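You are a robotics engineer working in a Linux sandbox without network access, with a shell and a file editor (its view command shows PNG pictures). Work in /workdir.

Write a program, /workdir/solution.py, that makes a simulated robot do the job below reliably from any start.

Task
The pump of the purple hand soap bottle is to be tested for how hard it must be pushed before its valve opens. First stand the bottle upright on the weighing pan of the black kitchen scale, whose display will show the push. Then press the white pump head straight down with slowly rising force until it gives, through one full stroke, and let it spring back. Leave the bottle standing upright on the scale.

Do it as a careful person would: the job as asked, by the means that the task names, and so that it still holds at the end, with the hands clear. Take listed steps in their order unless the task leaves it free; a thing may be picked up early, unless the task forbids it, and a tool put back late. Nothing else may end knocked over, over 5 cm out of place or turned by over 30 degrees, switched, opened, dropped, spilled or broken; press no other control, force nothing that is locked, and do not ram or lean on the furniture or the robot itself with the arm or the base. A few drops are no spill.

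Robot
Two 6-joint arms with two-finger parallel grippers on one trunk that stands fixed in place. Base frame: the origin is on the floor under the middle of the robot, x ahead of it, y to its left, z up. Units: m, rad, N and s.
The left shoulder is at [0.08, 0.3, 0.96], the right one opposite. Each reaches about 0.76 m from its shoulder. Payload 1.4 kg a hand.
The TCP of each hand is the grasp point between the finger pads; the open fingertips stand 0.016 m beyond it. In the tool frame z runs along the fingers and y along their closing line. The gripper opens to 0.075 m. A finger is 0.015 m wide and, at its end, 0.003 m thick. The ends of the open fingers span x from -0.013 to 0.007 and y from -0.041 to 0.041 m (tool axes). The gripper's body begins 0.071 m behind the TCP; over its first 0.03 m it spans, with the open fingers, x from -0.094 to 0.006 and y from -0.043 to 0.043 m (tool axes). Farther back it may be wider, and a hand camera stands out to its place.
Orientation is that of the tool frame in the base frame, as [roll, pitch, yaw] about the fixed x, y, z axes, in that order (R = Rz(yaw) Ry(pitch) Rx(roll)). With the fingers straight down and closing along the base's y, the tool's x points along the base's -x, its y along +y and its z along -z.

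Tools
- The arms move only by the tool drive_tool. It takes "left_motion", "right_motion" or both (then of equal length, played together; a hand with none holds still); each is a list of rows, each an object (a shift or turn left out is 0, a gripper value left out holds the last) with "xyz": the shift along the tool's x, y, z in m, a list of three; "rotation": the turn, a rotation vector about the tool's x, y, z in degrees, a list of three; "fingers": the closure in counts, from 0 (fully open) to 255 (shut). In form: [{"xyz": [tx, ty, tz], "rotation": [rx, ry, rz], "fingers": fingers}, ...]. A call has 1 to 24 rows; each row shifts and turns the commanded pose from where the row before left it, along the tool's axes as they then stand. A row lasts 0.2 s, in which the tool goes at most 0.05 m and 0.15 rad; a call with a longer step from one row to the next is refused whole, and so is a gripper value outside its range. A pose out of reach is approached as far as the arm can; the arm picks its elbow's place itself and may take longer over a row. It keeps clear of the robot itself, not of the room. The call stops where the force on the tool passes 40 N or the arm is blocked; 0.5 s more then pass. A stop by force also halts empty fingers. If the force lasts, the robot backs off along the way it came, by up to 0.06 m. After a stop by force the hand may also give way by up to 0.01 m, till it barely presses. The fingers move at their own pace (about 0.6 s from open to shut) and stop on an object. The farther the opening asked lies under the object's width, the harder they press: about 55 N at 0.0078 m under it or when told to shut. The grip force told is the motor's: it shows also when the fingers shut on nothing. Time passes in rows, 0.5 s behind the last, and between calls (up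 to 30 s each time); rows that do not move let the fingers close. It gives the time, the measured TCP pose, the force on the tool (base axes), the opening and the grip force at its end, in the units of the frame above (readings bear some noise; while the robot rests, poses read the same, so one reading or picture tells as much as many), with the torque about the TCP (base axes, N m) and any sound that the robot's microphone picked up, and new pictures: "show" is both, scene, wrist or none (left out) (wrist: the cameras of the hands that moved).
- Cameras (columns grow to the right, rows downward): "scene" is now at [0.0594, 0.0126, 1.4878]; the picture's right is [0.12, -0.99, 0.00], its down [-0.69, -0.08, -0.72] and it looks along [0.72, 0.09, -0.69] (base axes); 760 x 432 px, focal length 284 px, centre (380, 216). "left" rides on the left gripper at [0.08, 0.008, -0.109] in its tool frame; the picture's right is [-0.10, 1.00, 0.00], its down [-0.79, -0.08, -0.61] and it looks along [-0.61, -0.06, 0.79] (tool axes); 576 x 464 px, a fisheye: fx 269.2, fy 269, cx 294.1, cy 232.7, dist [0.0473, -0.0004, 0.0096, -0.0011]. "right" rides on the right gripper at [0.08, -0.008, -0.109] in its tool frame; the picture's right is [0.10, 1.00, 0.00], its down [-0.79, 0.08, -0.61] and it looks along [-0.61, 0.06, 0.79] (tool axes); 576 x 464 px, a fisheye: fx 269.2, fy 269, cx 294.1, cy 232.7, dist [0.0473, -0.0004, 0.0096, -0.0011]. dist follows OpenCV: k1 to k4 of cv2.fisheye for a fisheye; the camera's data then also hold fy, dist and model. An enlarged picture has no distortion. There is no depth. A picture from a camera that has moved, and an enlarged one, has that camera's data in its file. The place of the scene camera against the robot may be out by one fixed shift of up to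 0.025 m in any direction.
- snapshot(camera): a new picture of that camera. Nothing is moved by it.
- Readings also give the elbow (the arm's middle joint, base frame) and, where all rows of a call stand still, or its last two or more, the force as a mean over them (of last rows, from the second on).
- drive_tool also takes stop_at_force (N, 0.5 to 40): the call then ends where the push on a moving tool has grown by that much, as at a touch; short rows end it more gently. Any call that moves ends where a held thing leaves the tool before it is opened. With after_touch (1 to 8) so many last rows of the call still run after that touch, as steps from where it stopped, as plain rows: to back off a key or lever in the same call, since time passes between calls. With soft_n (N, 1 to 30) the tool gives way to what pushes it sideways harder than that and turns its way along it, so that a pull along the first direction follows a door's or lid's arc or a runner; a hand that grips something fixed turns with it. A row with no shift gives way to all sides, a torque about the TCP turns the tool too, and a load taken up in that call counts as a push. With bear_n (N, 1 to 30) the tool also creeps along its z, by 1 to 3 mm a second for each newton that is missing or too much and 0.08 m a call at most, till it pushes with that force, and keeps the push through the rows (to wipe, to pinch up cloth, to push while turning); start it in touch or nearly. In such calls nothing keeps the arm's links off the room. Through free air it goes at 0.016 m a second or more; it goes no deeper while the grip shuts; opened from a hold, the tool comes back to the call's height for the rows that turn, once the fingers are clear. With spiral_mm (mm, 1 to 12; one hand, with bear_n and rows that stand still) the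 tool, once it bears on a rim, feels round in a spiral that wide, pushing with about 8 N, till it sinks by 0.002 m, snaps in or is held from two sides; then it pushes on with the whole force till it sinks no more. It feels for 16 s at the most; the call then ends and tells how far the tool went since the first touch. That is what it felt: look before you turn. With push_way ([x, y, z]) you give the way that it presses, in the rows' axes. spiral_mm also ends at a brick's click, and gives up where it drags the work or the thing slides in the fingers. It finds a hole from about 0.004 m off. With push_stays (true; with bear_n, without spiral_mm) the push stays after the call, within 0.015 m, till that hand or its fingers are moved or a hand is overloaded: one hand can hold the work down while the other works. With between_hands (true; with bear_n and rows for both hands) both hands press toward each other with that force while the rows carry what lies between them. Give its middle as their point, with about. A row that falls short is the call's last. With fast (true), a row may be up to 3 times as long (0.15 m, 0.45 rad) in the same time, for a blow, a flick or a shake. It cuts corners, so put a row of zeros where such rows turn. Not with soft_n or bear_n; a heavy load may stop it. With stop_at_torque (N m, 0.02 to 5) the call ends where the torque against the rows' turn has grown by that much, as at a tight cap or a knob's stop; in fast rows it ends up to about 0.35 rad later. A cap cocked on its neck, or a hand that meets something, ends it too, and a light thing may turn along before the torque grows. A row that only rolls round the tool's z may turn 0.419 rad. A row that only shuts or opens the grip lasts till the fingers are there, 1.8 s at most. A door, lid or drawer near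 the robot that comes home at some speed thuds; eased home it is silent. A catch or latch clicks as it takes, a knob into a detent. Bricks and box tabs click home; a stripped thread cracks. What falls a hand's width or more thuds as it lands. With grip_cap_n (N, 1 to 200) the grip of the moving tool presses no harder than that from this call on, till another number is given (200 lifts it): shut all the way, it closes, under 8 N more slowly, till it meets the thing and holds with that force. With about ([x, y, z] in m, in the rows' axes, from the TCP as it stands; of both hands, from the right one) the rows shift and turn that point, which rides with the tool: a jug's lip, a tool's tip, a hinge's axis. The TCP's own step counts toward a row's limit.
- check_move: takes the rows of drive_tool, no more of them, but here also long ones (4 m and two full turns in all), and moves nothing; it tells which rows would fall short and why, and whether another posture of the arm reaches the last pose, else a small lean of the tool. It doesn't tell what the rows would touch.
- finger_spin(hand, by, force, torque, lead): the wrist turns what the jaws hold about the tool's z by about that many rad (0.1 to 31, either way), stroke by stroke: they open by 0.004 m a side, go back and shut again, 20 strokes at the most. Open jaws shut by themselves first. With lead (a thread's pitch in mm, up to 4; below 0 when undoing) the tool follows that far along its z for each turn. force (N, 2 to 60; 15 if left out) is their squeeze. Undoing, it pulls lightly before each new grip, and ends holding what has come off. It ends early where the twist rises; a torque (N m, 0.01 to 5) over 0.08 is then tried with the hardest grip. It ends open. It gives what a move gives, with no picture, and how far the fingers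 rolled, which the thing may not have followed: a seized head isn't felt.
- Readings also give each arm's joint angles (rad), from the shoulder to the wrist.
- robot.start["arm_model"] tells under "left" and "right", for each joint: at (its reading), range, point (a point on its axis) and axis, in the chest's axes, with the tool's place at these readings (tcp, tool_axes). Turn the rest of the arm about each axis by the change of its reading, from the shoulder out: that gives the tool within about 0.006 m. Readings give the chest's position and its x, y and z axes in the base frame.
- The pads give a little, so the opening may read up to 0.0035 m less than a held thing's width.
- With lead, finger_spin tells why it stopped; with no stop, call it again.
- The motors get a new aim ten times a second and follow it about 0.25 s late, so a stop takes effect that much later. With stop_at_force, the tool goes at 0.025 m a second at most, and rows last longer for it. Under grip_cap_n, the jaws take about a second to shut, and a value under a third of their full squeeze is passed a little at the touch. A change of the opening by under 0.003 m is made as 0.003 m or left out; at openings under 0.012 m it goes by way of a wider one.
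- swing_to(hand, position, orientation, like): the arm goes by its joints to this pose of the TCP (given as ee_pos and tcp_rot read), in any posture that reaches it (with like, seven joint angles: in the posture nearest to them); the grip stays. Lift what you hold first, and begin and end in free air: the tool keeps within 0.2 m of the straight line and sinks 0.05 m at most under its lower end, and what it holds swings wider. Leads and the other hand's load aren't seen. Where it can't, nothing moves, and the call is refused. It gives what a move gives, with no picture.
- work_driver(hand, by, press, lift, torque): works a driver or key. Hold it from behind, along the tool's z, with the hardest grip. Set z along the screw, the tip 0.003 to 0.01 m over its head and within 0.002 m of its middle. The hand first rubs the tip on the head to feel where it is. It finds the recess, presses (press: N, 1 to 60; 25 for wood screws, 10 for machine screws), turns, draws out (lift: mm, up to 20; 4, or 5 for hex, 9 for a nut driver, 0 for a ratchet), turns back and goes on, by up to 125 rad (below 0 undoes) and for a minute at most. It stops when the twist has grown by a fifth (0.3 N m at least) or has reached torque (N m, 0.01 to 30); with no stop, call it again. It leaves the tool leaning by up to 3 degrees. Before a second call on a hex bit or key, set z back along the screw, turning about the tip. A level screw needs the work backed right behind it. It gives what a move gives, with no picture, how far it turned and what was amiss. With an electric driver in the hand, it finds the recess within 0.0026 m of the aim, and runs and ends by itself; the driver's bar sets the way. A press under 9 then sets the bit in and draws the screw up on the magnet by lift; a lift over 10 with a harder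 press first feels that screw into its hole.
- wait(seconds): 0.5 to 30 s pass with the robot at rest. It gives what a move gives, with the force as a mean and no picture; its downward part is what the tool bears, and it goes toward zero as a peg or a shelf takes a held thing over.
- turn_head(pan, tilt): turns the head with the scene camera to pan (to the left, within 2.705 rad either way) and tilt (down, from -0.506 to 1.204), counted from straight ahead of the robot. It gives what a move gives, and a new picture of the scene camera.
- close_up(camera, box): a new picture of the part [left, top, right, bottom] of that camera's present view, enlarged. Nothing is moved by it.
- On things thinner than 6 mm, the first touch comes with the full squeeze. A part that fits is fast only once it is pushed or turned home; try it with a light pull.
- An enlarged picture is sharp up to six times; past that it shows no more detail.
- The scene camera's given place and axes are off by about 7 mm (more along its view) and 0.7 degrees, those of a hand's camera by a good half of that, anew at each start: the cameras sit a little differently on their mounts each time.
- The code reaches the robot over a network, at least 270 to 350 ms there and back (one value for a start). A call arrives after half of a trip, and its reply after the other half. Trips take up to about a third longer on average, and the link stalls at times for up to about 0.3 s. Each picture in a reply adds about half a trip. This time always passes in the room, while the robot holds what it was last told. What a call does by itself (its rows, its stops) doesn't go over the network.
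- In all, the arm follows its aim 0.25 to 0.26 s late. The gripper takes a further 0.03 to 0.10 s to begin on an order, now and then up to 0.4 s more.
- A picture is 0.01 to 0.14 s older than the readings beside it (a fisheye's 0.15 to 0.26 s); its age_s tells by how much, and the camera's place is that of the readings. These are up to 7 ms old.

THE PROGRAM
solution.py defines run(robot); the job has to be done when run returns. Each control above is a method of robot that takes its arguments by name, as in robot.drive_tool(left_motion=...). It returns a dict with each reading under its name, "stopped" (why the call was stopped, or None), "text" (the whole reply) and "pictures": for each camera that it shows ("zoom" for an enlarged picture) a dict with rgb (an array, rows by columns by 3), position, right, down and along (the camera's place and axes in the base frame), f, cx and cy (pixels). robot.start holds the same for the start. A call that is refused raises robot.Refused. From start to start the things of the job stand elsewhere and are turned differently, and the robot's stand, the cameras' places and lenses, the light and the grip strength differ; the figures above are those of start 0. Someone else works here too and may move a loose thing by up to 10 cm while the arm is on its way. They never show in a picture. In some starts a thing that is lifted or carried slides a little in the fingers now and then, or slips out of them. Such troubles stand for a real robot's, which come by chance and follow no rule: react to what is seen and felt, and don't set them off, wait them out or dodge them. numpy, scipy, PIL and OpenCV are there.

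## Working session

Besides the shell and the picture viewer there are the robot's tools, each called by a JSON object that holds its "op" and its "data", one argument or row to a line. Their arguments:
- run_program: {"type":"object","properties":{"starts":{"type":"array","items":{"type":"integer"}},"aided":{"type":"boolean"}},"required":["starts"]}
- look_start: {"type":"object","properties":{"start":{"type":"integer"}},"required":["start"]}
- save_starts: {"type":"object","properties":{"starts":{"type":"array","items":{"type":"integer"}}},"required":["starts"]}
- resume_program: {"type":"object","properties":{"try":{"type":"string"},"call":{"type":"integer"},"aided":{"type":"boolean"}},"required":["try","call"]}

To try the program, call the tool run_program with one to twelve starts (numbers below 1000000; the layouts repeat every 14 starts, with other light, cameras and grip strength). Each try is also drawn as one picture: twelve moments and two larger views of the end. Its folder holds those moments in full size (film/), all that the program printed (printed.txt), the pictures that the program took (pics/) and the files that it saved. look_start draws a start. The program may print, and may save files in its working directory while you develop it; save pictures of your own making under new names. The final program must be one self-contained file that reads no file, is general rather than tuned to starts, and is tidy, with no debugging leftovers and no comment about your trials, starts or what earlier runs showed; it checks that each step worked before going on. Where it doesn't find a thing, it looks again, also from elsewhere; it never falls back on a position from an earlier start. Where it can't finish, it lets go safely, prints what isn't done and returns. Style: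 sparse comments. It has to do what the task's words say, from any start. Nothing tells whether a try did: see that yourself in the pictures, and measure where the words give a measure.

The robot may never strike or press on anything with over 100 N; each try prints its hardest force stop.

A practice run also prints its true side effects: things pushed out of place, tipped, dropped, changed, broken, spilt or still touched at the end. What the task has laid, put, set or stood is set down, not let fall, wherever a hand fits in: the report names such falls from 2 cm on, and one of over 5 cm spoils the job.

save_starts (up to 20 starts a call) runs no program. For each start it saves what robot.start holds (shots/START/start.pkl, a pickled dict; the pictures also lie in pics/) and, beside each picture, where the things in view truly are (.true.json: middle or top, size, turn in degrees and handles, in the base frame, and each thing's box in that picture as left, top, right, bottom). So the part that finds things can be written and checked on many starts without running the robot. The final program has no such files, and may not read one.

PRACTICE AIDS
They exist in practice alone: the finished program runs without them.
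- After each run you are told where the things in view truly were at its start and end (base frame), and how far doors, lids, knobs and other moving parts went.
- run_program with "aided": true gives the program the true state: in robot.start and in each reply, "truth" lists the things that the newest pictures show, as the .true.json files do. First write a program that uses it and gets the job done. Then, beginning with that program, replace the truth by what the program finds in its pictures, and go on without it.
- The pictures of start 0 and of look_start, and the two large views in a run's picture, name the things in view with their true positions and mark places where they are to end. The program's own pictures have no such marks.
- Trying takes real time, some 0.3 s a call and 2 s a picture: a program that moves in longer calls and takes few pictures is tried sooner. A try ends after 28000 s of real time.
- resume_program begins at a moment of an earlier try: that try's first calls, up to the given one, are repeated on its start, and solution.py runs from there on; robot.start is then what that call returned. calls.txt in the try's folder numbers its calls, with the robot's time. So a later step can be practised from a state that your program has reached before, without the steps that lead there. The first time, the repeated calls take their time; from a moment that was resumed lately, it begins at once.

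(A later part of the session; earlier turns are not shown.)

```bash
cd /workdir; mkdir -p dev; cat > dev/sheet.py <<'E'
import pickle, cv2, numpy as np, sys
def sheet(ids, out, cam='scene', cols=2):
    ims=[]
    for i in ids:
        s=pickle.load(open(f'shots/{i}/start.pkl','rb'))
        im=s['pictures'][cam]['rgb'][:,:,::-1].copy()
        cv2.putText(im,str(i),(5,25),0,0.8,(0,255,255),2)
        ims.append(im)
    while len(ims)%cols: ims.append(ims[0]*0)
    cv2.imwrite(out,np.vstack([np.hstack(ims[i:i+cols]) for i in range(0,len(ims),cols)]))
sheet(range(0,6),'dev/s0.png'); sheet(range(6,12),'dev/s1.png'); sheet(range(12,18),'dev/s2.png')
E
python3 dev/sheet.py; python3 -c "
import json,pickle
for i in range(20):
    s=pickle.load(open(f'shots/{i}/start.pkl','rb'))
    p=s['pictures']['scene']
    print(i, s['left_ee_pos'], s['left_tcp_rot'], s['right_ee_pos'], s['right_tcp_rot'], s['head pan, tilt'], p['position'], p['f'], s['chest position'], s['pictures']['left']['f'])
"
```

```text
0 [0.3056, 0.2997, 1.0331] [-3.135, 0.002, 3.14] [0.2371, -0.4629, 1.0345] [-3.133, 0.0, 3.138] [0.119, 0.764] [0.0594 0.0126 1.4878] 284.3 [-0.0, 0.0, 0.96] 269.2
1 [0.2926, 0.378, 0.8846] [3.133, 0.002, 3.131] [0.2922, -0.3756, 0.8838] [3.138, 0.0, 3.138] [0.278, 0.539] [0.068  0.0324 1.5132] 288.1 [0.0, -0.0, 0.9599] 269.2
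2 [0.306, 0.301, 1.0331] [3.14, 0.004, 3.138] [0.2366, -0.463, 1.0346] [-3.131, -0.002, 3.136] [0.065, 1.045] [0.0372 0.0054 1.4609] 279.5 [-0.0, 0.0002, 0.96] 269.2
3 [0.3061, 0.3005, 1.033] [-3.136, 0.003, 3.142] [0.2385, -0.4647, 1.035] [-3.123, 0.009, 3.138] [0.087, 0.688] [0.0646 0.0098 1.4961] 317.8 [0.0002, 0.0001, 0.9599] 269.2
4 [0.3147, 0.3004, 1.0335] [-3.137, 0.046, -3.14] [0.2368, -0.4627, 1.0346] [-3.133, 0.0, 3.136] [0.009, 0.681] [6.5500e-02 1.0000e-03 1.4971e+00] 272.9 [-0.0, -0.0001, 0.9599] 269.2
5 [0.292, 0.3774, 0.8841] [3.134, -0.002, 3.137] [0.2918, -0.376, 0.8841] [3.136, 0.002, -3.133] [-0.25, 0.841] [ 0.0515 -0.0249  1.4798] 307.8 [0.0, 0.0, 0.9599] 269.2
6 [0.3054, 0.3023, 1.0336] [3.136, 0.003, -3.141] [0.237, -0.4632, 1.0347] [-3.13, 0.0, 3.135] [0.379, 0.77] [0.0523 0.0392 1.4873] 335.8 [-0.0, -0.0001, 0.96] 269.2
7 [0.2918, 0.3774, 0.8844] [3.138, 0.0, 3.131] [0.2917, -0.3785, 0.8845] [-3.133, -0.002, -3.133] [-0.211, 0.628] [ 0.0658 -0.0239  1.5028] 333.7 [0.0002, 0.0, 0.9599] 269.2
8 [0.3122, 0.3002, 1.0335] [3.135, 0.035, 3.131] [0.2366, -0.4633, 1.0347] [-3.131, 0.0, 3.138] [-0.248, 0.649] [ 0.0637 -0.0278  1.5005] 359.2 [0.0002, -0.0, 0.9601] 269.2
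9 [0.3066, 0.3023, 1.033] [3.136, 0.005, 3.142] [0.2367, -0.4636, 1.0349] [-3.129, -0.002, 3.138] [-0.136, 0.808] [ 0.0563 -0.014   1.4832] 279.2 [0.0001, 0.0002, 0.96] 269.2
10 [0.3049, 0.3014, 1.0332] [-3.141, 0.0, -3.14] [0.2348, -0.4605, 1.0342] [3.138, -0.01, 3.133] [0.052, 0.684] [0.0651 0.0059 1.4965] 276.8 [-0.0, 0.0001, 0.9601] 269.2
11 [0.2934, 0.3782, 0.885] [3.131, 0.005, 3.131] [0.2914, -0.3764, 0.8841] [3.14, -0.004, -3.131] [0.365, 0.724] [0.0557 0.0387 1.492 ] 266.0 [-0.0001, 0.0001, 0.9601] 269.2
12 [0.303, 0.3003, 1.0309] [-3.14, -0.017, 3.138] [0.2365, -0.4631, 1.0347] [-3.131, 0.0, 3.136] [0.215, 0.813] [0.0545 0.0218 1.4827] 295.5 [0.0002, 0.0, 0.9601] 269.2
13 [0.306, 0.3, 1.0331] [3.135, 0.004, 3.131] [0.2365, -0.4633, 1.0347] [-3.129, 0.0, 3.137] [0.155, 0.503] [0.0725 0.0185 1.5175] 324.6 [0.0, -0.0, 0.9601] 269.2
14 [0.3055, 0.3007, 1.0333] [-3.135, 0.002, -3.14] [0.2371, -0.4628, 1.0345] [-3.133, 0.002, 3.138] [-0.11, 0.737] [ 0.0613 -0.012   1.4908] 324.3 [-0.0001, 0.0, 0.96] 269.2
15 [0.2927, 0.3781, 0.8844] [3.133, 0.002, 3.131] [0.2893, -0.3776, 0.8843] [-3.137, -0.012, -3.135] [-0.141, 0.51] [ 0.0725 -0.0169  1.5166] 266.2 [-0.0, -0.0001, 0.96] 269.2
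16 [0.3058, 0.3015, 1.0326] [3.14, 0.0, 3.141] [0.2368, -0.463, 1.0347] [-3.131, 0.0, 3.136] [0.26, 0.819] [0.053  0.0264 1.4822] 326.1 [0.0, -0.0001, 0.9601] 269.2
17 [0.3062, 0.301, 1.0329] [3.135, 0.003, 3.134] [0.239, -0.4642, 1.0347] [-3.124, 0.009, 3.138] [0.279, 0.674] [0.0616 0.0308 1.4977] 321.9 [-0.0, 0.0001, 0.9598] 269.2
18 [0.3148, 0.301, 1.0335] [3.133, 0.046, 3.136] [0.2381, -0.4612, 1.0342] [3.14, 0.007, 3.136] [0.012, 0.613] [6.9200e-02 1.5000e-03 1.5047e+00] 307.1 [-0.0, 0.0001, 0.9599] 269.2
19 [0.2922, 0.3778, 0.8845] [3.133, 0.0, 3.133] [0.2914, -0.3774, 0.8842] [-3.133, -0.004, 3.133] [0.054, 0.616] [0.0688 0.0062 1.5043] 285.7 [0.0001, 0.0001, 0.96] 269.2
```

View /workdir/dev/s0.png

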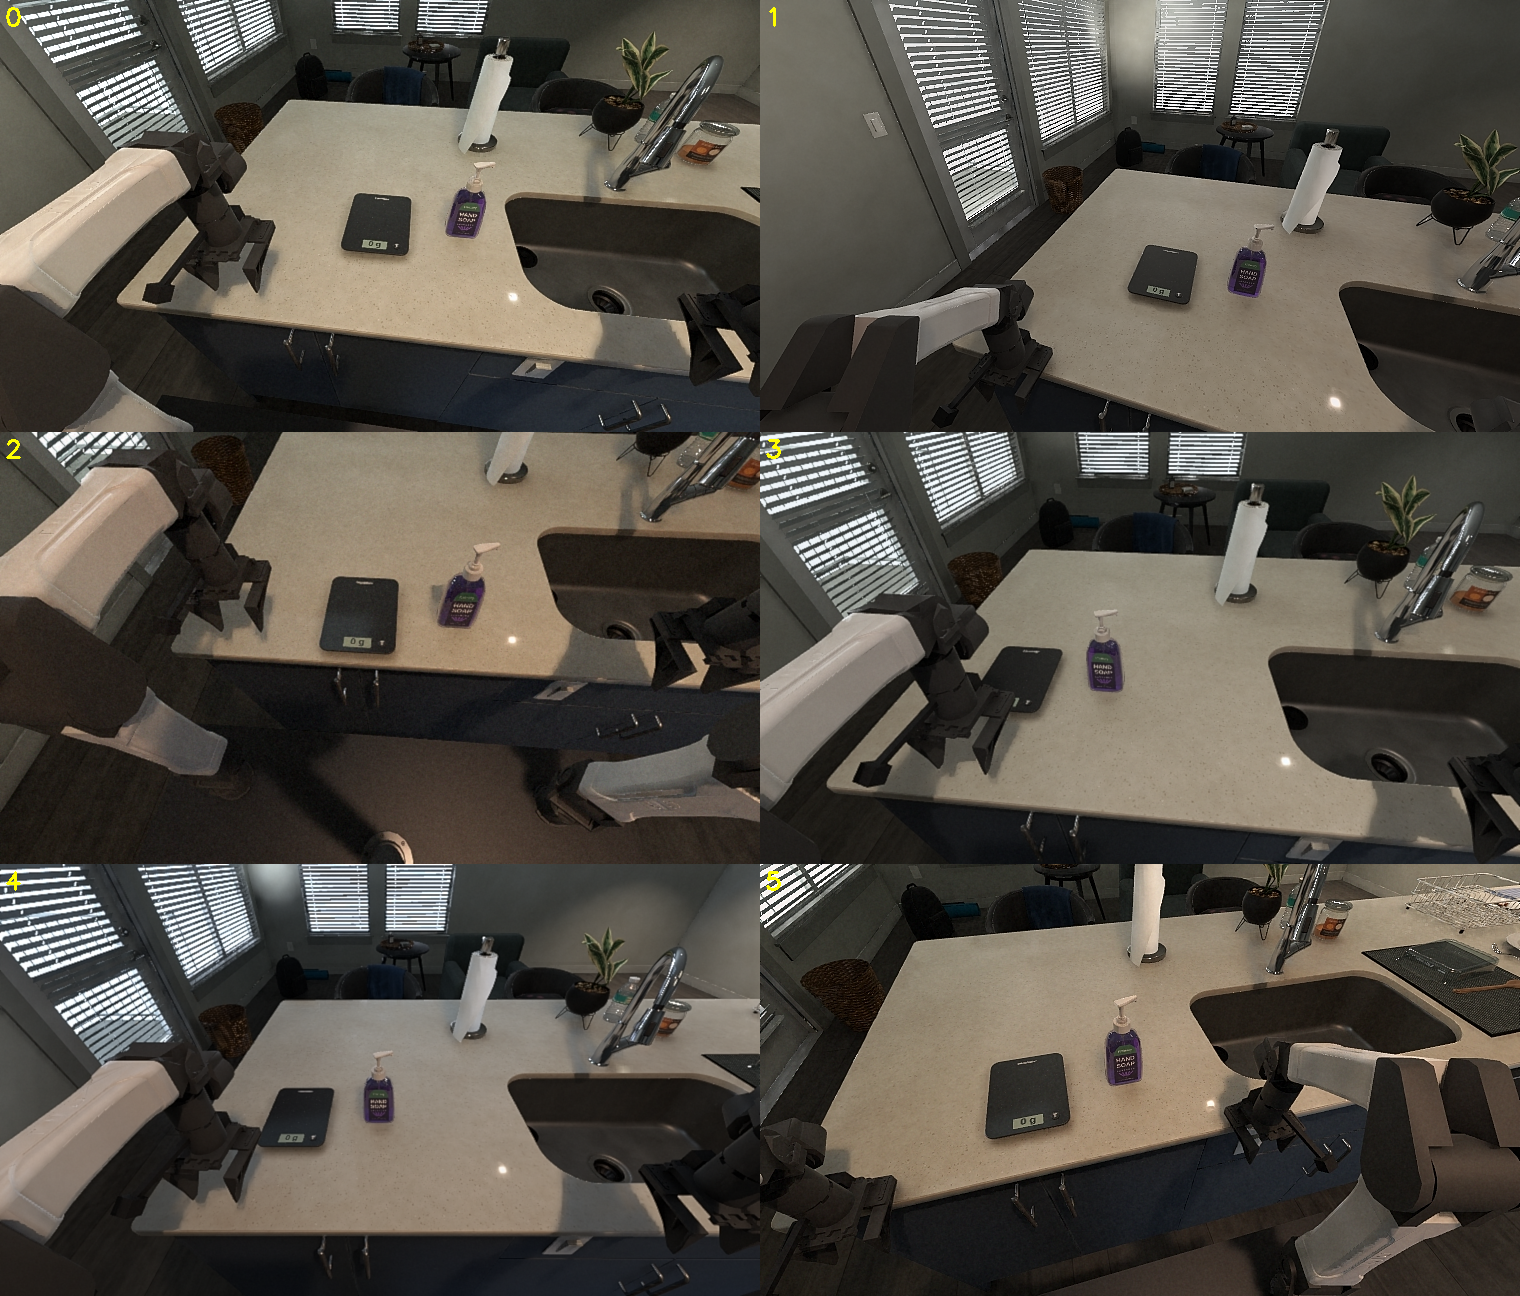

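View /workdir/dev/s1.png

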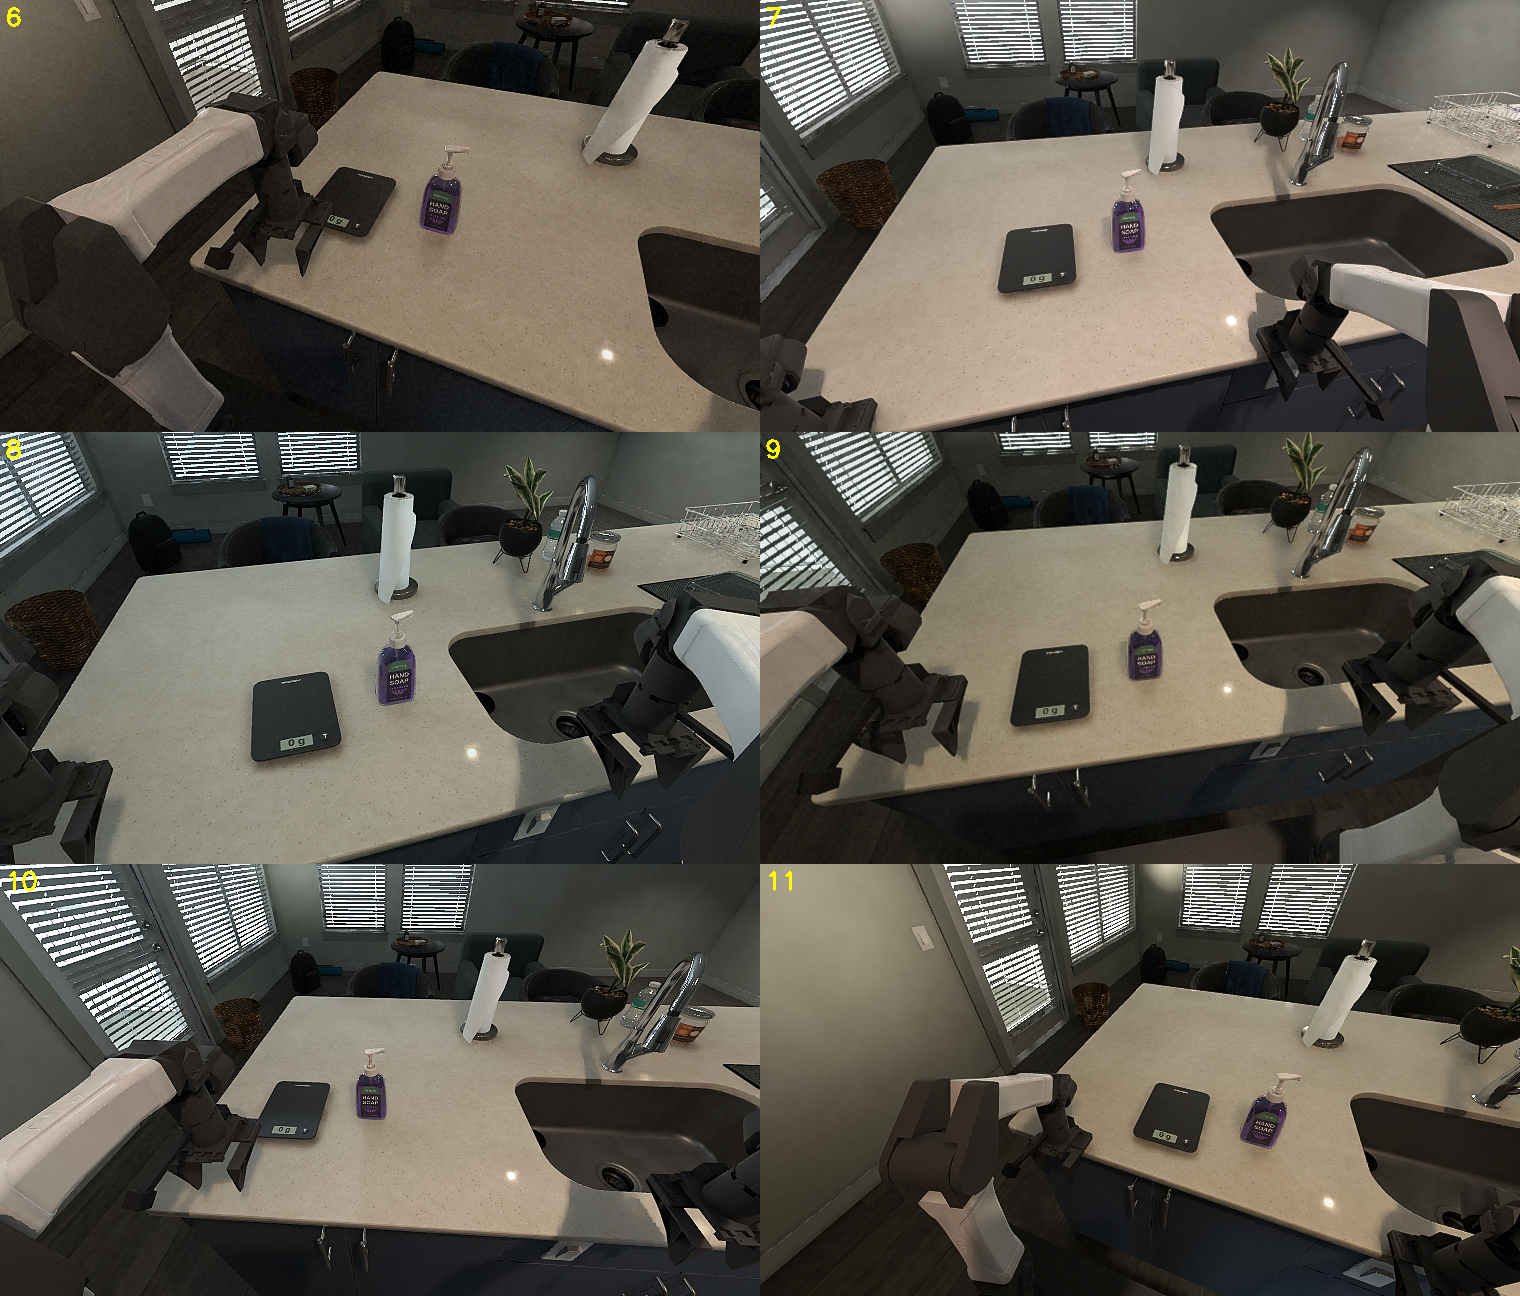

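View /workdir/dev/s2.png

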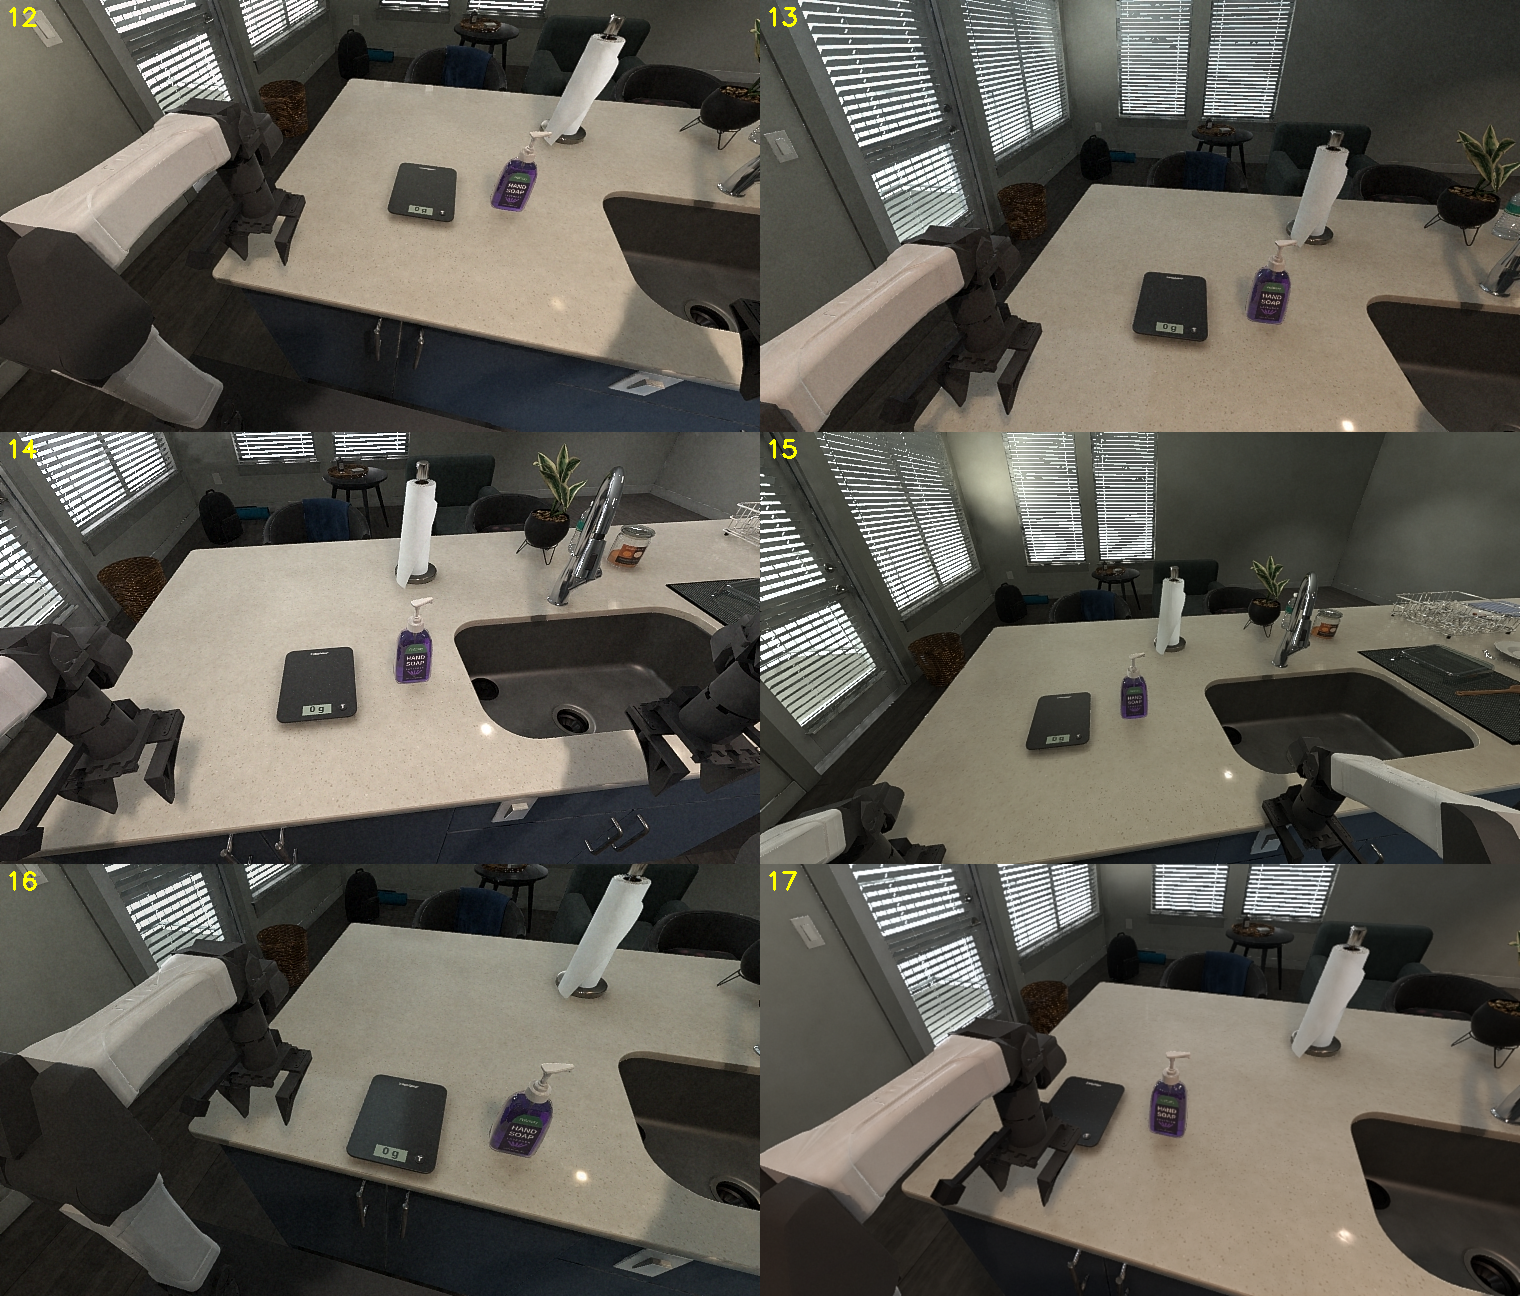

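```bash
cd /workdir; cat > dev/kin.py <<'E'
import numpy as np, pickle
from scipy.spatial.transform import Rotation as Rot
from scipy.optimize import least_squares
class Kin:
    def __init__(s, start, hand):
        m=start['arm_model'][hand]
        keep=[i for i,a in enumerate(m['axis']) if np.linalg.norm(a)>0.5]
        s.keep=keep
        c=np.array(start['chest position'])
        s.q0=np.array(m['at'])[keep]; s.lim=np.array(m['range'])[keep]
        s.pt=np.array(m['point'])[keep]+c; a=np.array(m['axis'])[keep]; s.ax=a/np.linalg.norm(a,axis=1)[:,None]
        s.p0=np.array(m['tcp'])+c; s.R0=Rot.from_matrix(np.array(m['tool_axes']).T).as_matrix()
    def chain(s,q):
        R=np.eye(3); t=np.zeros(3); P=[];A=[]
        for i in range(6):
            P.append(R@s.pt[i]+t); A.append(R@s.ax[i])
            r=Rot.from_rotvec(s.ax[i]*(q[i]-s.q0[i])).as_matrix()
            t=t+R@(s.pt[i]-r@s.pt[i]); R=R@r
        return R@s.p0+t, R@s.R0, np.array(P), np.array(A)
    def ik(s,p,R,q=None):
        q=(s.q0 if q is None else q).copy()
        for k in range(80):
            pp,RR,P,A=s.chain(q)
            e=np.r_[p-pp,0.3*Rot.from_matrix(R@RR.T).as_rotvec()]
            if np.linalg.norm(e)<1e-5: break
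            J=np.vstack([np.cross(A,pp-P).T,0.3*A.T])
            d=J.T@np.linalg.solve(J@J.T+1e-4*np.eye(6),e)
            q=np.clip(q+d*min(1,0.3/max(abs(d).max(),1e-9)),s.lim[:,0],s.lim[:,1])
        return q,np.linalg.norm(e)
def facing(yaw,pitch):
    z=np.array([np.cos(yaw)*np.cos(pitch),np.sin(yaw)*np.cos(pitch),-np.sin(pitch)])
    y=np.array([-np.sin(yaw),np.cos(yaw),0])
    return np.c_[np.cross(y,z),y,z]
if __name__=='__main__':
    st=pickle.load(open('shots/0/start.pkl','rb'))
    k=Kin(st,'left')
    np.set_printoptions(precision=2,suppress=True,linewidth=200)
    for z in (1.087,1.12,1.16):
        print('z',z)
        for pit in (-20,-10,0,10,20,30,45,60,75,90):
            ok=[]
            for r in np.arange(0.15,0.82,0.01):
                q,e=k.ik(np.array([0.06+r,0.3,z]),facing(0,np.radians(pit)))
                if e<1e-3: ok.append(r)
            print(pit, (round(min(ok),2),round(max(ok),2)) if ok else None)
    for r in (0.35,0.4,0.5,0.6,0.7):
        for pit in (0,20):
            q,e=k.ik(np.array([0.06+r,0.3,1.09]),facing(0,np.radians(pit)))
            print(r,pit,q,e); print(k.chain(q)[2][:,[0,2]].ravel())
E
python3 dev/kin.py; python3 -c "
import json,numpy as np
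for i in range(14):
    t={x['name']:x for x in json.load(open(f'/workdir/shots/{i}/pics/000_scene.true.json'))['things']}
    b=np.array(t['hand soap bottle']['centre'][:2]); p=np.array(t['kitchen scale pan']['top'][:2])
    print(i,b,p,'L %.3f %.3f  R %.3f %.3f'%tuple(np.linalg.norm(v-[0.06,s]) for s in (0.3,-0.3) for v in (b,p)))
"
```

```text
z 1.087
-20 (np.float64(0.24), np.float64(0.77))
-10 (np.float64(0.23), np.float64(0.76))
0 (np.float64(0.19), np.float64(0.74))
10 (np.float64(0.15), np.float64(0.72))
20 (np.float64(0.15), np.float64(0.68))
30 (np.float64(0.15), np.float64(0.63))
45 (np.float64(0.15), np.float64(0.55))
60 (np.float64(0.15), np.float64(0.47))
75 (np.float64(0.21), np.float64(0.32))
90 None
z 1.12
-20 (np.float64(0.23), np.float64(0.76))
-10 (np.float64(0.21), np.float64(0.75))
0 (np.float64(0.16), np.float64(0.73))
10 (np.float64(0.15), np.float64(0.7))
20 (np.float64(0.15), np.float64(0.66))
30 (np.float64(0.15), np.float64(0.61))
45 (np.float64(0.15), np.float64(0.52))
60 (np.float64(0.15), np.float64(0.43))
75 None
90 None
z 1.16
-20 (np.float64(0.2), np.float64(0.75))
-10 (np.float64(0.17), np.float64(0.74))
0 (np.float64(0.15), np.float64(0.71))
10 (np.float64(0.15), np.float64(0.68))
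20 (np.float64(0.15), np.float64(0.63))
30 (np.float64(0.15), np.float64(0.57))
45 (np.float64(0.15), np.float64(0.48))
60 (np.float64(0.26), np.float64(0.32))
75 None
90 None
0.35 0 [-0.   -0.65  2.6  -0.38  1.57  0.  ] 3.13009885991514e-06
[ 0.06  0.92  0.08  0.96 -0.08  1.17  0.17  1.13  0.24  1.17  0.28  1.13]
0.35 20 [-0.   -0.52  2.23  0.21  1.57  0.  ] 2.5921378932415635e-06
[ 0.06  0.92  0.08  0.96 -0.05  1.19  0.2   1.21  0.28  1.23  0.3   1.18]
0.4 0 [-0.   -0.4   2.49 -0.52  1.57  0.  ] 9.72943075161177e-08
[ 0.06  0.92  0.08  0.96 -0.02  1.2   0.22  1.13  0.29  1.17  0.33  1.13]
0.4 20 [-0.   -0.32  2.12  0.12  1.57  0.  ] 4.423640969862456e-08
[ 0.06  0.92  0.08  0.96 -0.    1.21  0.25  1.21  0.33  1.23  0.35  1.18]
0.5 0 [-0.    0.02  2.16 -0.6   1.57  0.  ] 7.058496266986555e-07
[0.06 0.92 0.08 0.96 0.08 1.22 0.32 1.13 0.39 1.17 0.43 1.13]
0.5 20 [-0.    0.07  1.78  0.07  1.57  0.  ] 2.1001276802469688e-07
[0.06 0.92 0.08 0.96 0.1  1.22 0.35 1.21 0.43 1.23 0.45 1.18]
0.6 0 [-0.    0.38  1.72 -0.53  1.57  0.  ] 5.136398487595152e-07
[0.06 0.92 0.08 0.96 0.18 1.21 0.42 1.13 0.49 1.17 0.53 1.13]
0.6 20 [-0.    0.46  1.28  0.18  1.57  0.  ] 4.5359126459591527e-07
[0.06 0.92 0.08 0.96 0.2  1.2  0.45 1.21 0.53 1.23 0.55 1.18]
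0.7 0 [-0.    0.79  1.07 -0.29  1.57  0.  ] 9.376302042823805e-07
[0.06 0.92 0.08 0.96 0.27 1.15 0.52 1.13 0.59 1.17 0.63 1.13]
0.7 20 [-0.    0.98  0.44  0.49  1.57  0.  ] 0.01598207386817322
[0.06 0.92 0.08 0.96 0.3  1.11 0.53 1.2  0.62 1.22 0.64 1.17]
0 [ 0.6   -0.145] [0.618 0.075] L 0.700 0.602  R 0.562 0.672
1 [ 0.712 -0.08 ] [0.73 0.14] L 0.755 0.689  R 0.688 0.802
2 [ 0.43 -0.13] [0.448 0.09 ] L 0.567 0.441  R 0.407 0.550
3 [0.6  0.13] [0.618 0.35 ] L 0.566 0.560  R 0.690 0.857
4 [0.6   0.019] [0.618 0.239] L 0.609 0.561  R 0.627 0.776
5 [ 0.542 -0.13 ] [0.56 0.09] L 0.646 0.542  R 0.511 0.634
6 [0.6   0.097] [0.618 0.317] L 0.577 0.558  R 0.670 0.832
7 [ 0.699 -0.13 ] [0.717 0.09 ] L 0.770 0.690  R 0.661 0.764
8 [ 0.6   -0.203] [0.618 0.017] L 0.738 0.626  R 0.549 0.642
9 [ 0.502 -0.08 ] [0.52 0.14] L 0.583 0.487  R 0.494 0.637
10 [0.6   0.052] [0.618 0.272] L 0.594 0.559  R 0.645 0.799
11 [ 0.542 -0.08 ] [0.56 0.14] L 0.614 0.525  R 0.530 0.666
12 [ 0.667 -0.18 ] [0.685 0.04 ] L 0.774 0.677  R 0.619 0.711
13 [ 0.667 -0.18 ] [0.685 0.04 ] L 0.774 0.677  R 0.619 0.711
```

```bash
cd /workdir; cat > dev/base.py <<'E'
import pickle
import numpy as np
import cv2
from scipy.spatial.transform import Rotation as Rot
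np.set_printoptions(precision=4,suppress=True,linewidth=200)

def facing(yaw,pitch):
    z=np.array([np.cos(yaw)*np.cos(pitch),np.sin(yaw)*np.cos(pitch),-np.sin(pitch)])
    y=np.array([-np.sin(yaw),np.cos(yaw),0])
    return np.c_[np.cross(y,z),y,z]
def proj(cam,P):
    d=np.atleast_2d(P)-cam['position']
    x,y,z=d@cam['right'],d@cam['down'],d@cam['along']
    if cam.get('model')=='fisheye':
        r=np.hypot(x,y)+1e-12; t=np.arctan2(r,z); k=cam['dist']
        s=t*(1+k[0]*t**2+k[1]*t**4+k[2]*t**6+k[3]*t**8)/r
        return np.c_[cam['cx']+cam['f']*x*s,cam['cy']+cam['fy']*y*s]
    return np.c_[cam['cx']+cam['f']*x/z,cam['cy']+cam['f']*y/z]
class Arm:
    def __init__(s,robot,hand):
        s.r=robot; s.h=hand; s.take(robot.start); s.cp=s.p.copy(); s.cR=s.R.copy()
    def take(s,o):
        s.o=o; s.p=np.array(o[s.h+'_ee_pos']); s.R=Rot.from_euler('xyz',o[s.h+'_tcp_rot']).as_matrix()
        s.F=np.array(o[s.h+'_contact_force']); s.w=o[s.h+'_gripper_width']; s.q=np.array(o[s.h+'_joint angles'])
    def log(s,tag=''):
        print(f"{tag:10s} t={s.o['t']:.1f} p={s.p} p-c={(s.p-s.cp)*1000} rot={np.degrees(Rot.from_matrix(s.R@s.cR.T).as_rotvec()).round(1)} F={s.F} w={s.w} g={s.o[s.h+'_gripper_force']} st={s.o['stopped']}")
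    def go(s,p,R=None,step=0.03,turn=0.12,fingers=None,tail=0,tag='',**kw):
        p=np.array(p,float); R=s.cR if R is None else R
        rv=Rot.from_matrix(s.cR.T@R).as_rotvec()
        n=int(max(1,np.ceil(np.linalg.norm(p-s.cp)/step),np.ceil(np.linalg.norm(rv)/turn)))
        rows=[];Rk=s.cR
        for i in range(n):
            row={'xyz':list(map(float,Rk.T@(p-s.cp)/n)),'rotation':list(map(float,np.degrees(rv/n)))}
            if fingers is not None: row['fingers']=fingers
            rows.append(row); Rk=Rk@Rot.from_rotvec(rv/n).as_matrix()
        rows+=[{'xyz':[0,0,0]}]*tail
        for i in range(0,len(rows),24):
            s.take(s.r.drive_tool(**{s.h+'_motion':rows[i:i+24]},**kw))
        s.cp=p; s.cR=R; s.log(tag); return s.o
SAVED={}
def keep(name,o):
    SAVED[name]=o
    pickle.dump(SAVED,open('saved.pkl','wb'))
def zoom(robot,cam,P,half,name,camera='scene'):
    u,v=proj(cam,P)[0]
    o=robot.close_up(camera=camera,box=[int(u-half),int(v-half),int(u+half),int(v+half)])
    keep(name,o); return o
def truth(o,name):
    T=o['truth']; T=T['things'] if isinstance(T,dict) else T
    for t in T:
        if t['name']==name: return t
E
cat > dev/e1.py <<'E'
def run(robot):
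    st=robot.start
    print(type(st['truth']))
    b=np.array(truth(st,'hand soap bottle')['centre']); pan=np.array(truth(st,'kitchen scale pan')['top'])
    cam=st['pictures']['scene']
    o=zoom(robot,cam,b+[0,0,0.03],45,'bottle'); print(o['text']); print({k:(v.shape if k=='rgb' else v) for k,v in o['pictures']['zoom'].items()})
    zoom(robot,cam,b+[0,0,0.11],20,'pump')
    zoom(robot,cam,pan,50,'scale')
    A=Arm(robot,'right'); L=Arm(robot,'left')
    A.go(A.cp+[0,0,0.06],tag='up'); print(A.o['text'])
    yaw=np.arctan2(b[1]+0.3,b[0]-0.06); R=facing(yaw,0)
    g=np.array([b[0],b[1],1.087])
    A.go(g-0.22*R[:,2],R,tag='far',show='both'); keep('far',A.o)
    A.go(A.cp,tag='still'); A.go(A.cp,tag='still')
    A.go(g-0.12*R[:,2],R,tag='mid',show='both'); keep('mid',A.o)
    zoom(robot,cam,A.p,70,'hand')
    A.go(g-0.06*R[:,2],R,tag='near',show='both'); keep('near',A.o)
    zoom(robot,cam,A.p,50,'hand2')
    o=robot.close_up(camera='right',box=[150,100,450,400]); keep('wz',o); print({k:(v.shape if k=='rgb' else v) for k,v in o['pictures']['zoom'].items()})
    L.go(L.cp+[0,0,0.06],tag='up')
    L.go([0.42,0.05,1.12],facing(-0.7,0.0),tag='lft',show='both'); keep('left',L.o)
    zoom(robot,L.o['pictures']['left'],g,70,'lz','left')
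E
cat dev/base.py dev/e1.py > solution.py
```

```text
(no output)
```

{"op": "run_program", "data": {
  "starts": [0],
  "aided": true
}}

```text
start 0: the program ran to its end; ended at 19 s after 15 calls; force stops 0; side effects: none; picture: runs/002_start0/film.png
truly, at the start (base frame, m): hand soap bottle middle [0.6, -0.145, 0.997], turned -90.0 degrees; kitchen scale pan top [0.618, 0.075, 0.932], turned -90.0 degrees; soap pump middle [0.603, -0.153, 1.121], slid to -0.0 (shut 0.0, open 0.013); disposal switch middle [0.318, -0.32, 0.78], turned to -6.0 degrees (shut -6.0, open 6.0); kitchen scale tare button middle [0.514, 0.02, 0.933], slid to -0.0 (shut 0.0, open 0.002); kitchen scale middle [0.6, 0.075, 0.923], turned -90.0 degrees; spray button middle [0.664, -0.533, 1.156], slid to -0.0 (shut 0.0, open 0.003)
truly, at the end (base frame, m): hand soap bottle middle [0.6, -0.145, 0.997], turned -90.0 degrees; kitchen scale pan top [0.618, 0.075, 0.932], turned -90.0 degrees; soap pump middle [0.603, -0.153, 1.121], slid to -0.0 (shut 0.0, open 0.013); soap pump collar middle [0.6, -0.145, 1.009], turned -90.0 degrees; kitchen scale tare button middle [0.514, 0.02, 0.933], slid to -0.0 (shut 0.0, open 0.002); kitchen scale middle [0.6, 0.075, 0.923], turned -90.0 degrees; disposal switch middle [0.318, -0.32, 0.78], turned to -6.0 degrees (shut -6.0, open 6.0); spray button middle [0.664, -0.533, 1.156], slid to -0.0 (shut 0.0, open 0.003); spray head middle [0.683, -0.544, 1.15], slid to -0.0 (shut 0.0, open 0.07)
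truly, parts that move: soap pump slides from 0 (shut) to 13 (open) mm: -0 at the start, -0 to -0 on the way, -0 at the end; disposal switch turns from -6 (shut) to 6 (open) degrees: -6 at the start, -6 to -6 on the way, -6 at the end; kitchen scale tare button slides from 0 (shut) to 2 (open) mm: -0 at the start, -0 to -0 on the way, -0 at the end; spray button slides from 0 (shut) to 3 (open) mm: -0 at the start, -0 to -0 on the way, -0 at the end; spray head slides from 0 (shut) to 70 (open) mm: -0 at the start, -0 to -0 on the way, -0 at the end
9929,  0.    ]), 'down': array([-0.6873, -0.0821, -0.7217]), 'along': array([ 0.7166,  0.0856, -0.6922]), 'f': 1364.7, 'cx': -52.0, 'cy': 268.8, 'age_s': 0.103, 'rgb': (432, 760, 3)}
up         t=2.3 p=[ 0.237  -0.4627  1.0345] p-c=[ -0.1   0.2 -60. ] rot=[0. 0. 0.] F=[-0.7  0.7 -0.9] w=0.0749 g=0.1 st=None
t: 2.3
left_ee_pos: [0.3056, 0.2998, 1.0331]
left_tcp_rot: [-3.135, 0.002, 3.14]
left_contact_force: [-1.5, 0.0, 0.2]
left_wrist_torque: [0.02, -0.01, 0.02]
left_gripper_width: 0.0749
left_gripper_force: 0.1
left_joint angles: [-0.003, 0.084, 0.0, 1.525, 1.531, 1.564, -0.003]
left_elbow: [0.1021, 0.2999, 1.2228]
right_ee_pos: [0.237, -0.4627, 1.0345]
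right_tcp_rot: [-3.133, 0.0, 3.138]
right_contact_force: [-0.7, 0.7, -0.9]
right_wrist_torque: [-0.02, 0.0, -0.03]
right_gripper_width: 0.0749
right_gripper_force: 0.1
right_joint angles: [-0.63, 0.024, 0.0, 1.585, 1.529, 1.578, -0.627]
right_elbow: [0.0811, -0.315, 1.2241]
right hand out of reach, approached as far as the arm can: row 1 (row 1: joint 4 at its end (1 is at the shoulder); short by 0.019 m and 0.0 rad)
right joints allow a turn about the tool's z of: [2.618, -1.047]
chest position: [-0.0, 0.0, 0.96]
chest axes: [[1.0, 0.0, 0.0], [0.0, 1.0, 0.0], [0.0, 0.0, 1.0]]
head pan, tilt: [0.119, 0.764]
far        t=5.9 p=[ 0.3905 -0.2074  1.032 ] p-c=[  1.9612  -1.7028 -55.    ] rot=[ 0.1 -0.2  0. ] F=[-1.5 -2.1  1.3] w=0.0749 g=0.0 st=None
still      t=7.3 p=[ 0.3905 -0.2073  1.0317] p-c=[  1.9612  -1.6028 -55.3   ] rot=[ 0.1 -0.2  0.1] F=[ 0.1 -0.9  1.5] w=0.0749 g=0.2 st=None
still      t=8.3 p=[ 0.3904 -0.2072  1.0317] p-c=[  1.8612  -1.5028 -55.3   ] rot=[ 0.1 -0.2  0. ] F=[-0.1 -2.1  2.2] w=0.0749 g=0.1 st=None
mid        t=10.0 p=[ 0.4819 -0.1792  1.025 ] p-c=[ -2.7575  -1.0924 -62.    ] rot=[-0.1  0.6  0.1] F=[-5.8 -2.1  0.5] w=0.0749 g=0.1 st=None
near       t=12.0 p=[ 0.5388 -0.1635  1.0292] p-c=[ -3.5288  -1.9462 -57.8   ] rot=[ 0.  -0.1  0.1] F=[-6.1 -2.3  0.8] w=0.0749 g=0.1 st=None
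{'position': array([ 0.4366, -0.2021,  0.9488]), 'right': array([-0.275 ,  0.9566, -0.0972]), 'down': array([-0.6112, -0.0958,  0.7857]), 'along': array([0.7422, 0.2754, 0.6109]), 'f': 412.2, 'cx': 273.9, 'cy': 247.7, 'age_s': 0.241, 'rgb': (576, 576, 3)}
up         t=14.3 p=[0.3054 0.2998 1.0331] p-c=[ -0.2   0.1 -60. ] rot=[ 0.   0.1 -0. ] F=[-1.9  0.4 -1.5] w=0.0749 g=0.1 st=None
lft        t=18.1 p=[0.4209 0.0526 1.0658] p-c=[  0.9   2.6 -54.2] rot=[-0.3 -0.1  0.6] F=[-0.1 -0.1  2.2] w=0.0749 g=0.0 st=None
```

```bash
cd /workdir; ls runs/002_start0 runs/002_start0/pics; cat runs/002_start0/calls.txt | cut -c1-200; head -30 runs/002_start0/printed.txt | cut -c1-250
```

```text
runs/002_start0:
calls.txt
film
film.png
pics
printed.txt
saved.pkl
solution.py

runs/002_start0/pics:
000_left.json
000_left.png
000_right.json
000_right.png
000_scene.json
000_scene.png
001_zoom.json
001_zoom.png
002_zoom.json
002_zoom.png
003_zoom.json
003_zoom.png
005_right.json
005_right.png
005_scene.json
005_scene.png
008_right.json
008_right.png
008_scene.json
008_scene.png
009_zoom.json
009_zoom.png
010_right.json
010_right.png
010_scene.json
010_scene.png
011_zoom.json
011_zoom.png
012_zoom.json
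012_zoom.png
014_left.json
014_left.png
014_scene.json
014_scene.png
015_zoom.json
015_zoom.png
1 0.2 s close_up
2 0.7 s close_up
3 1.1 s close_up
4 2.3 s drive_tool
5 5.9 s drive_tool
6 7.3 s drive_tool
7 8.3 s drive_tool
8 10.0 s drive_tool
9 10.6 s close_up
10 12.0 s drive_tool
11 12.6 s close_up
12 13.1 s close_up
13 14.3 s drive_tool
14 18.1 s drive_tool
15 18.7 s close_up
<class 'list'>
4.80 times; it has an f, cx and cy of its own
{'position': array([0.0594, 0.0126, 1.4878]), 'right': array([ 0.1186, -0.9929,  0.    ]), 'down': array([-0.6873, -0.0821, -0.7217]), 'along': array([ 0.7166,  0.0856, -0.6922]), 'f': 1364.7, 'cx': -52.0, 'cy': 268.8, 'age_s': 0.103, 'rgb': (432, 76
up         t=2.3 p=[ 0.237  -0.4627  1.0345] p-c=[ -0.1   0.2 -60. ] rot=[0. 0. 0.] F=[-0.7  0.7 -0.9] w=0.0749 g=0.1 st=None
t: 2.3
left_ee_pos: [0.3056, 0.2998, 1.0331]
left_tcp_rot: [-3.135, 0.002, 3.14]
left_contact_force: [-1.5, 0.0, 0.2]
left_wrist_torque: [0.02, -0.01, 0.02]
left_gripper_width: 0.0749
left_gripper_force: 0.1
left_joint angles: [-0.003, 0.084, 0.0, 1.525, 1.531, 1.564, -0.003]
left_elbow: [0.1021, 0.2999, 1.2228]
right_ee_pos: [0.237, -0.4627, 1.0345]
right_tcp_rot: [-3.133, 0.0, 3.138]
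right_contact_force: [-0.7, 0.7, -0.9]
right_wrist_torque: [-0.02, 0.0, -0.03]
right_gripper_width: 0.0749
right_gripper_force: 0.1
right_joint angles: [-0.63, 0.024, 0.0, 1.585, 1.529, 1.578, -0.627]
right_elbow: [0.0811, -0.315, 1.2241]
right hand out of reach, approached as far as the arm can: row 1 (row 1: joint 4 at its end (1 is at the shoulder); short by 0.019 m and 0.0 rad)
right joints allow a turn about the tool's z of: [2.618, -1.047]
chest position: [-0.0, 0.0, 0.96]
chest axes: [[1.0, 0.0, 0.0], [0.0, 1.0, 0.0], [0.0, 0.0, 1.0]]
head pan, tilt: [0.119, 0.764]
far        t=5.9 p=[ 0.3905 -0.2074  1.032 ] p-c=[  1.9612  -1.7028 -55.    ] rot=[ 0.1 -0.2  0. ] F=[-1.5 -2.1  1.3] w=0.0749 g=0.0 st=None
still      t=7.3 p=[ 0.3905 -0.2073  1.0317] p-c=[  1.9612  -1.6028 -55.3   ] rot=[ 0.1 -0.2  0.1] F=[ 0.1 -0.9  1.5] w=0.0749 g=0.2 st=None
still      t=8.3 p=[ 0.3904 -0.2072  1.0317] p-c=[  1.8612  -1.5028 -55.3   ] rot=[ 0.1 -0.2  0. ] F=[-0.1 -2.1  2.2] w=0.0749 g=0.1 st=None
mid        t=10.0 p=[ 0.4819 -0.1792  1.025 ] p-c=[ -2.7575  -1.0924 -62.    ] rot=[-0.1  0.6  0.1] F=[-5.8 -2.1  0.5] w=0.0749 g=0.1 st=None
```

View /workdir/runs/002_start0/film.png

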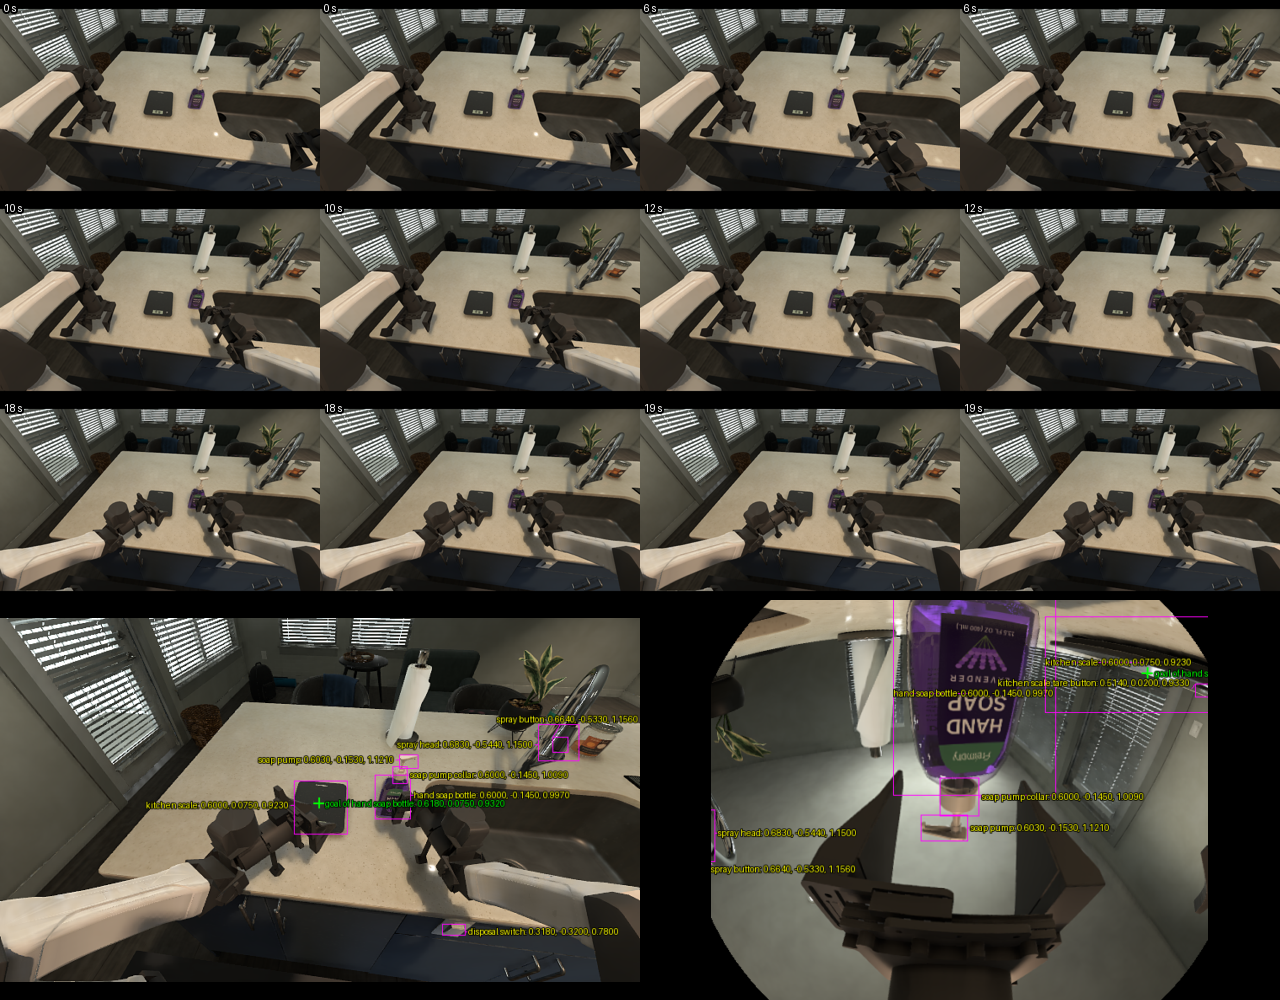

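```bash
cd /workdir; cat > dev/mont.py <<'E'
import sys, cv2, numpy as np
out=sys.argv[1]; cols=int(sys.argv[2]); ims=[cv2.imread(f) for f in sys.argv[3:]]
h=max(i.shape[0] for i in ims); w=max(i.shape[1] for i in ims)
ims=[cv2.copyMakeBorder(i,0,h-i.shape[0],0,w-i.shape[1],0) for i in ims]
while len(ims)%cols: ims.append(ims[0]*0)
cv2.imwrite(out,np.vstack([np.hstack(ims[i:i+cols]) for i in range(0,len(ims),cols)]))
E
P=runs/002_start0/pics; python3 dev/mont.py dev/m.png 2 $P/001_zoom.png $P/002_zoom.png $P/003_zoom.png $P/009_zoom.png $P/011_zoom.png $P/014_scene.png;  python3 dev/mont.py dev/m2.png 3 $P/005_right.png $P/008_right.png $P/010_right.png $P/012_zoom.png $P/014_left.png $P/015_zoom.png
```

```text
(no output)
```

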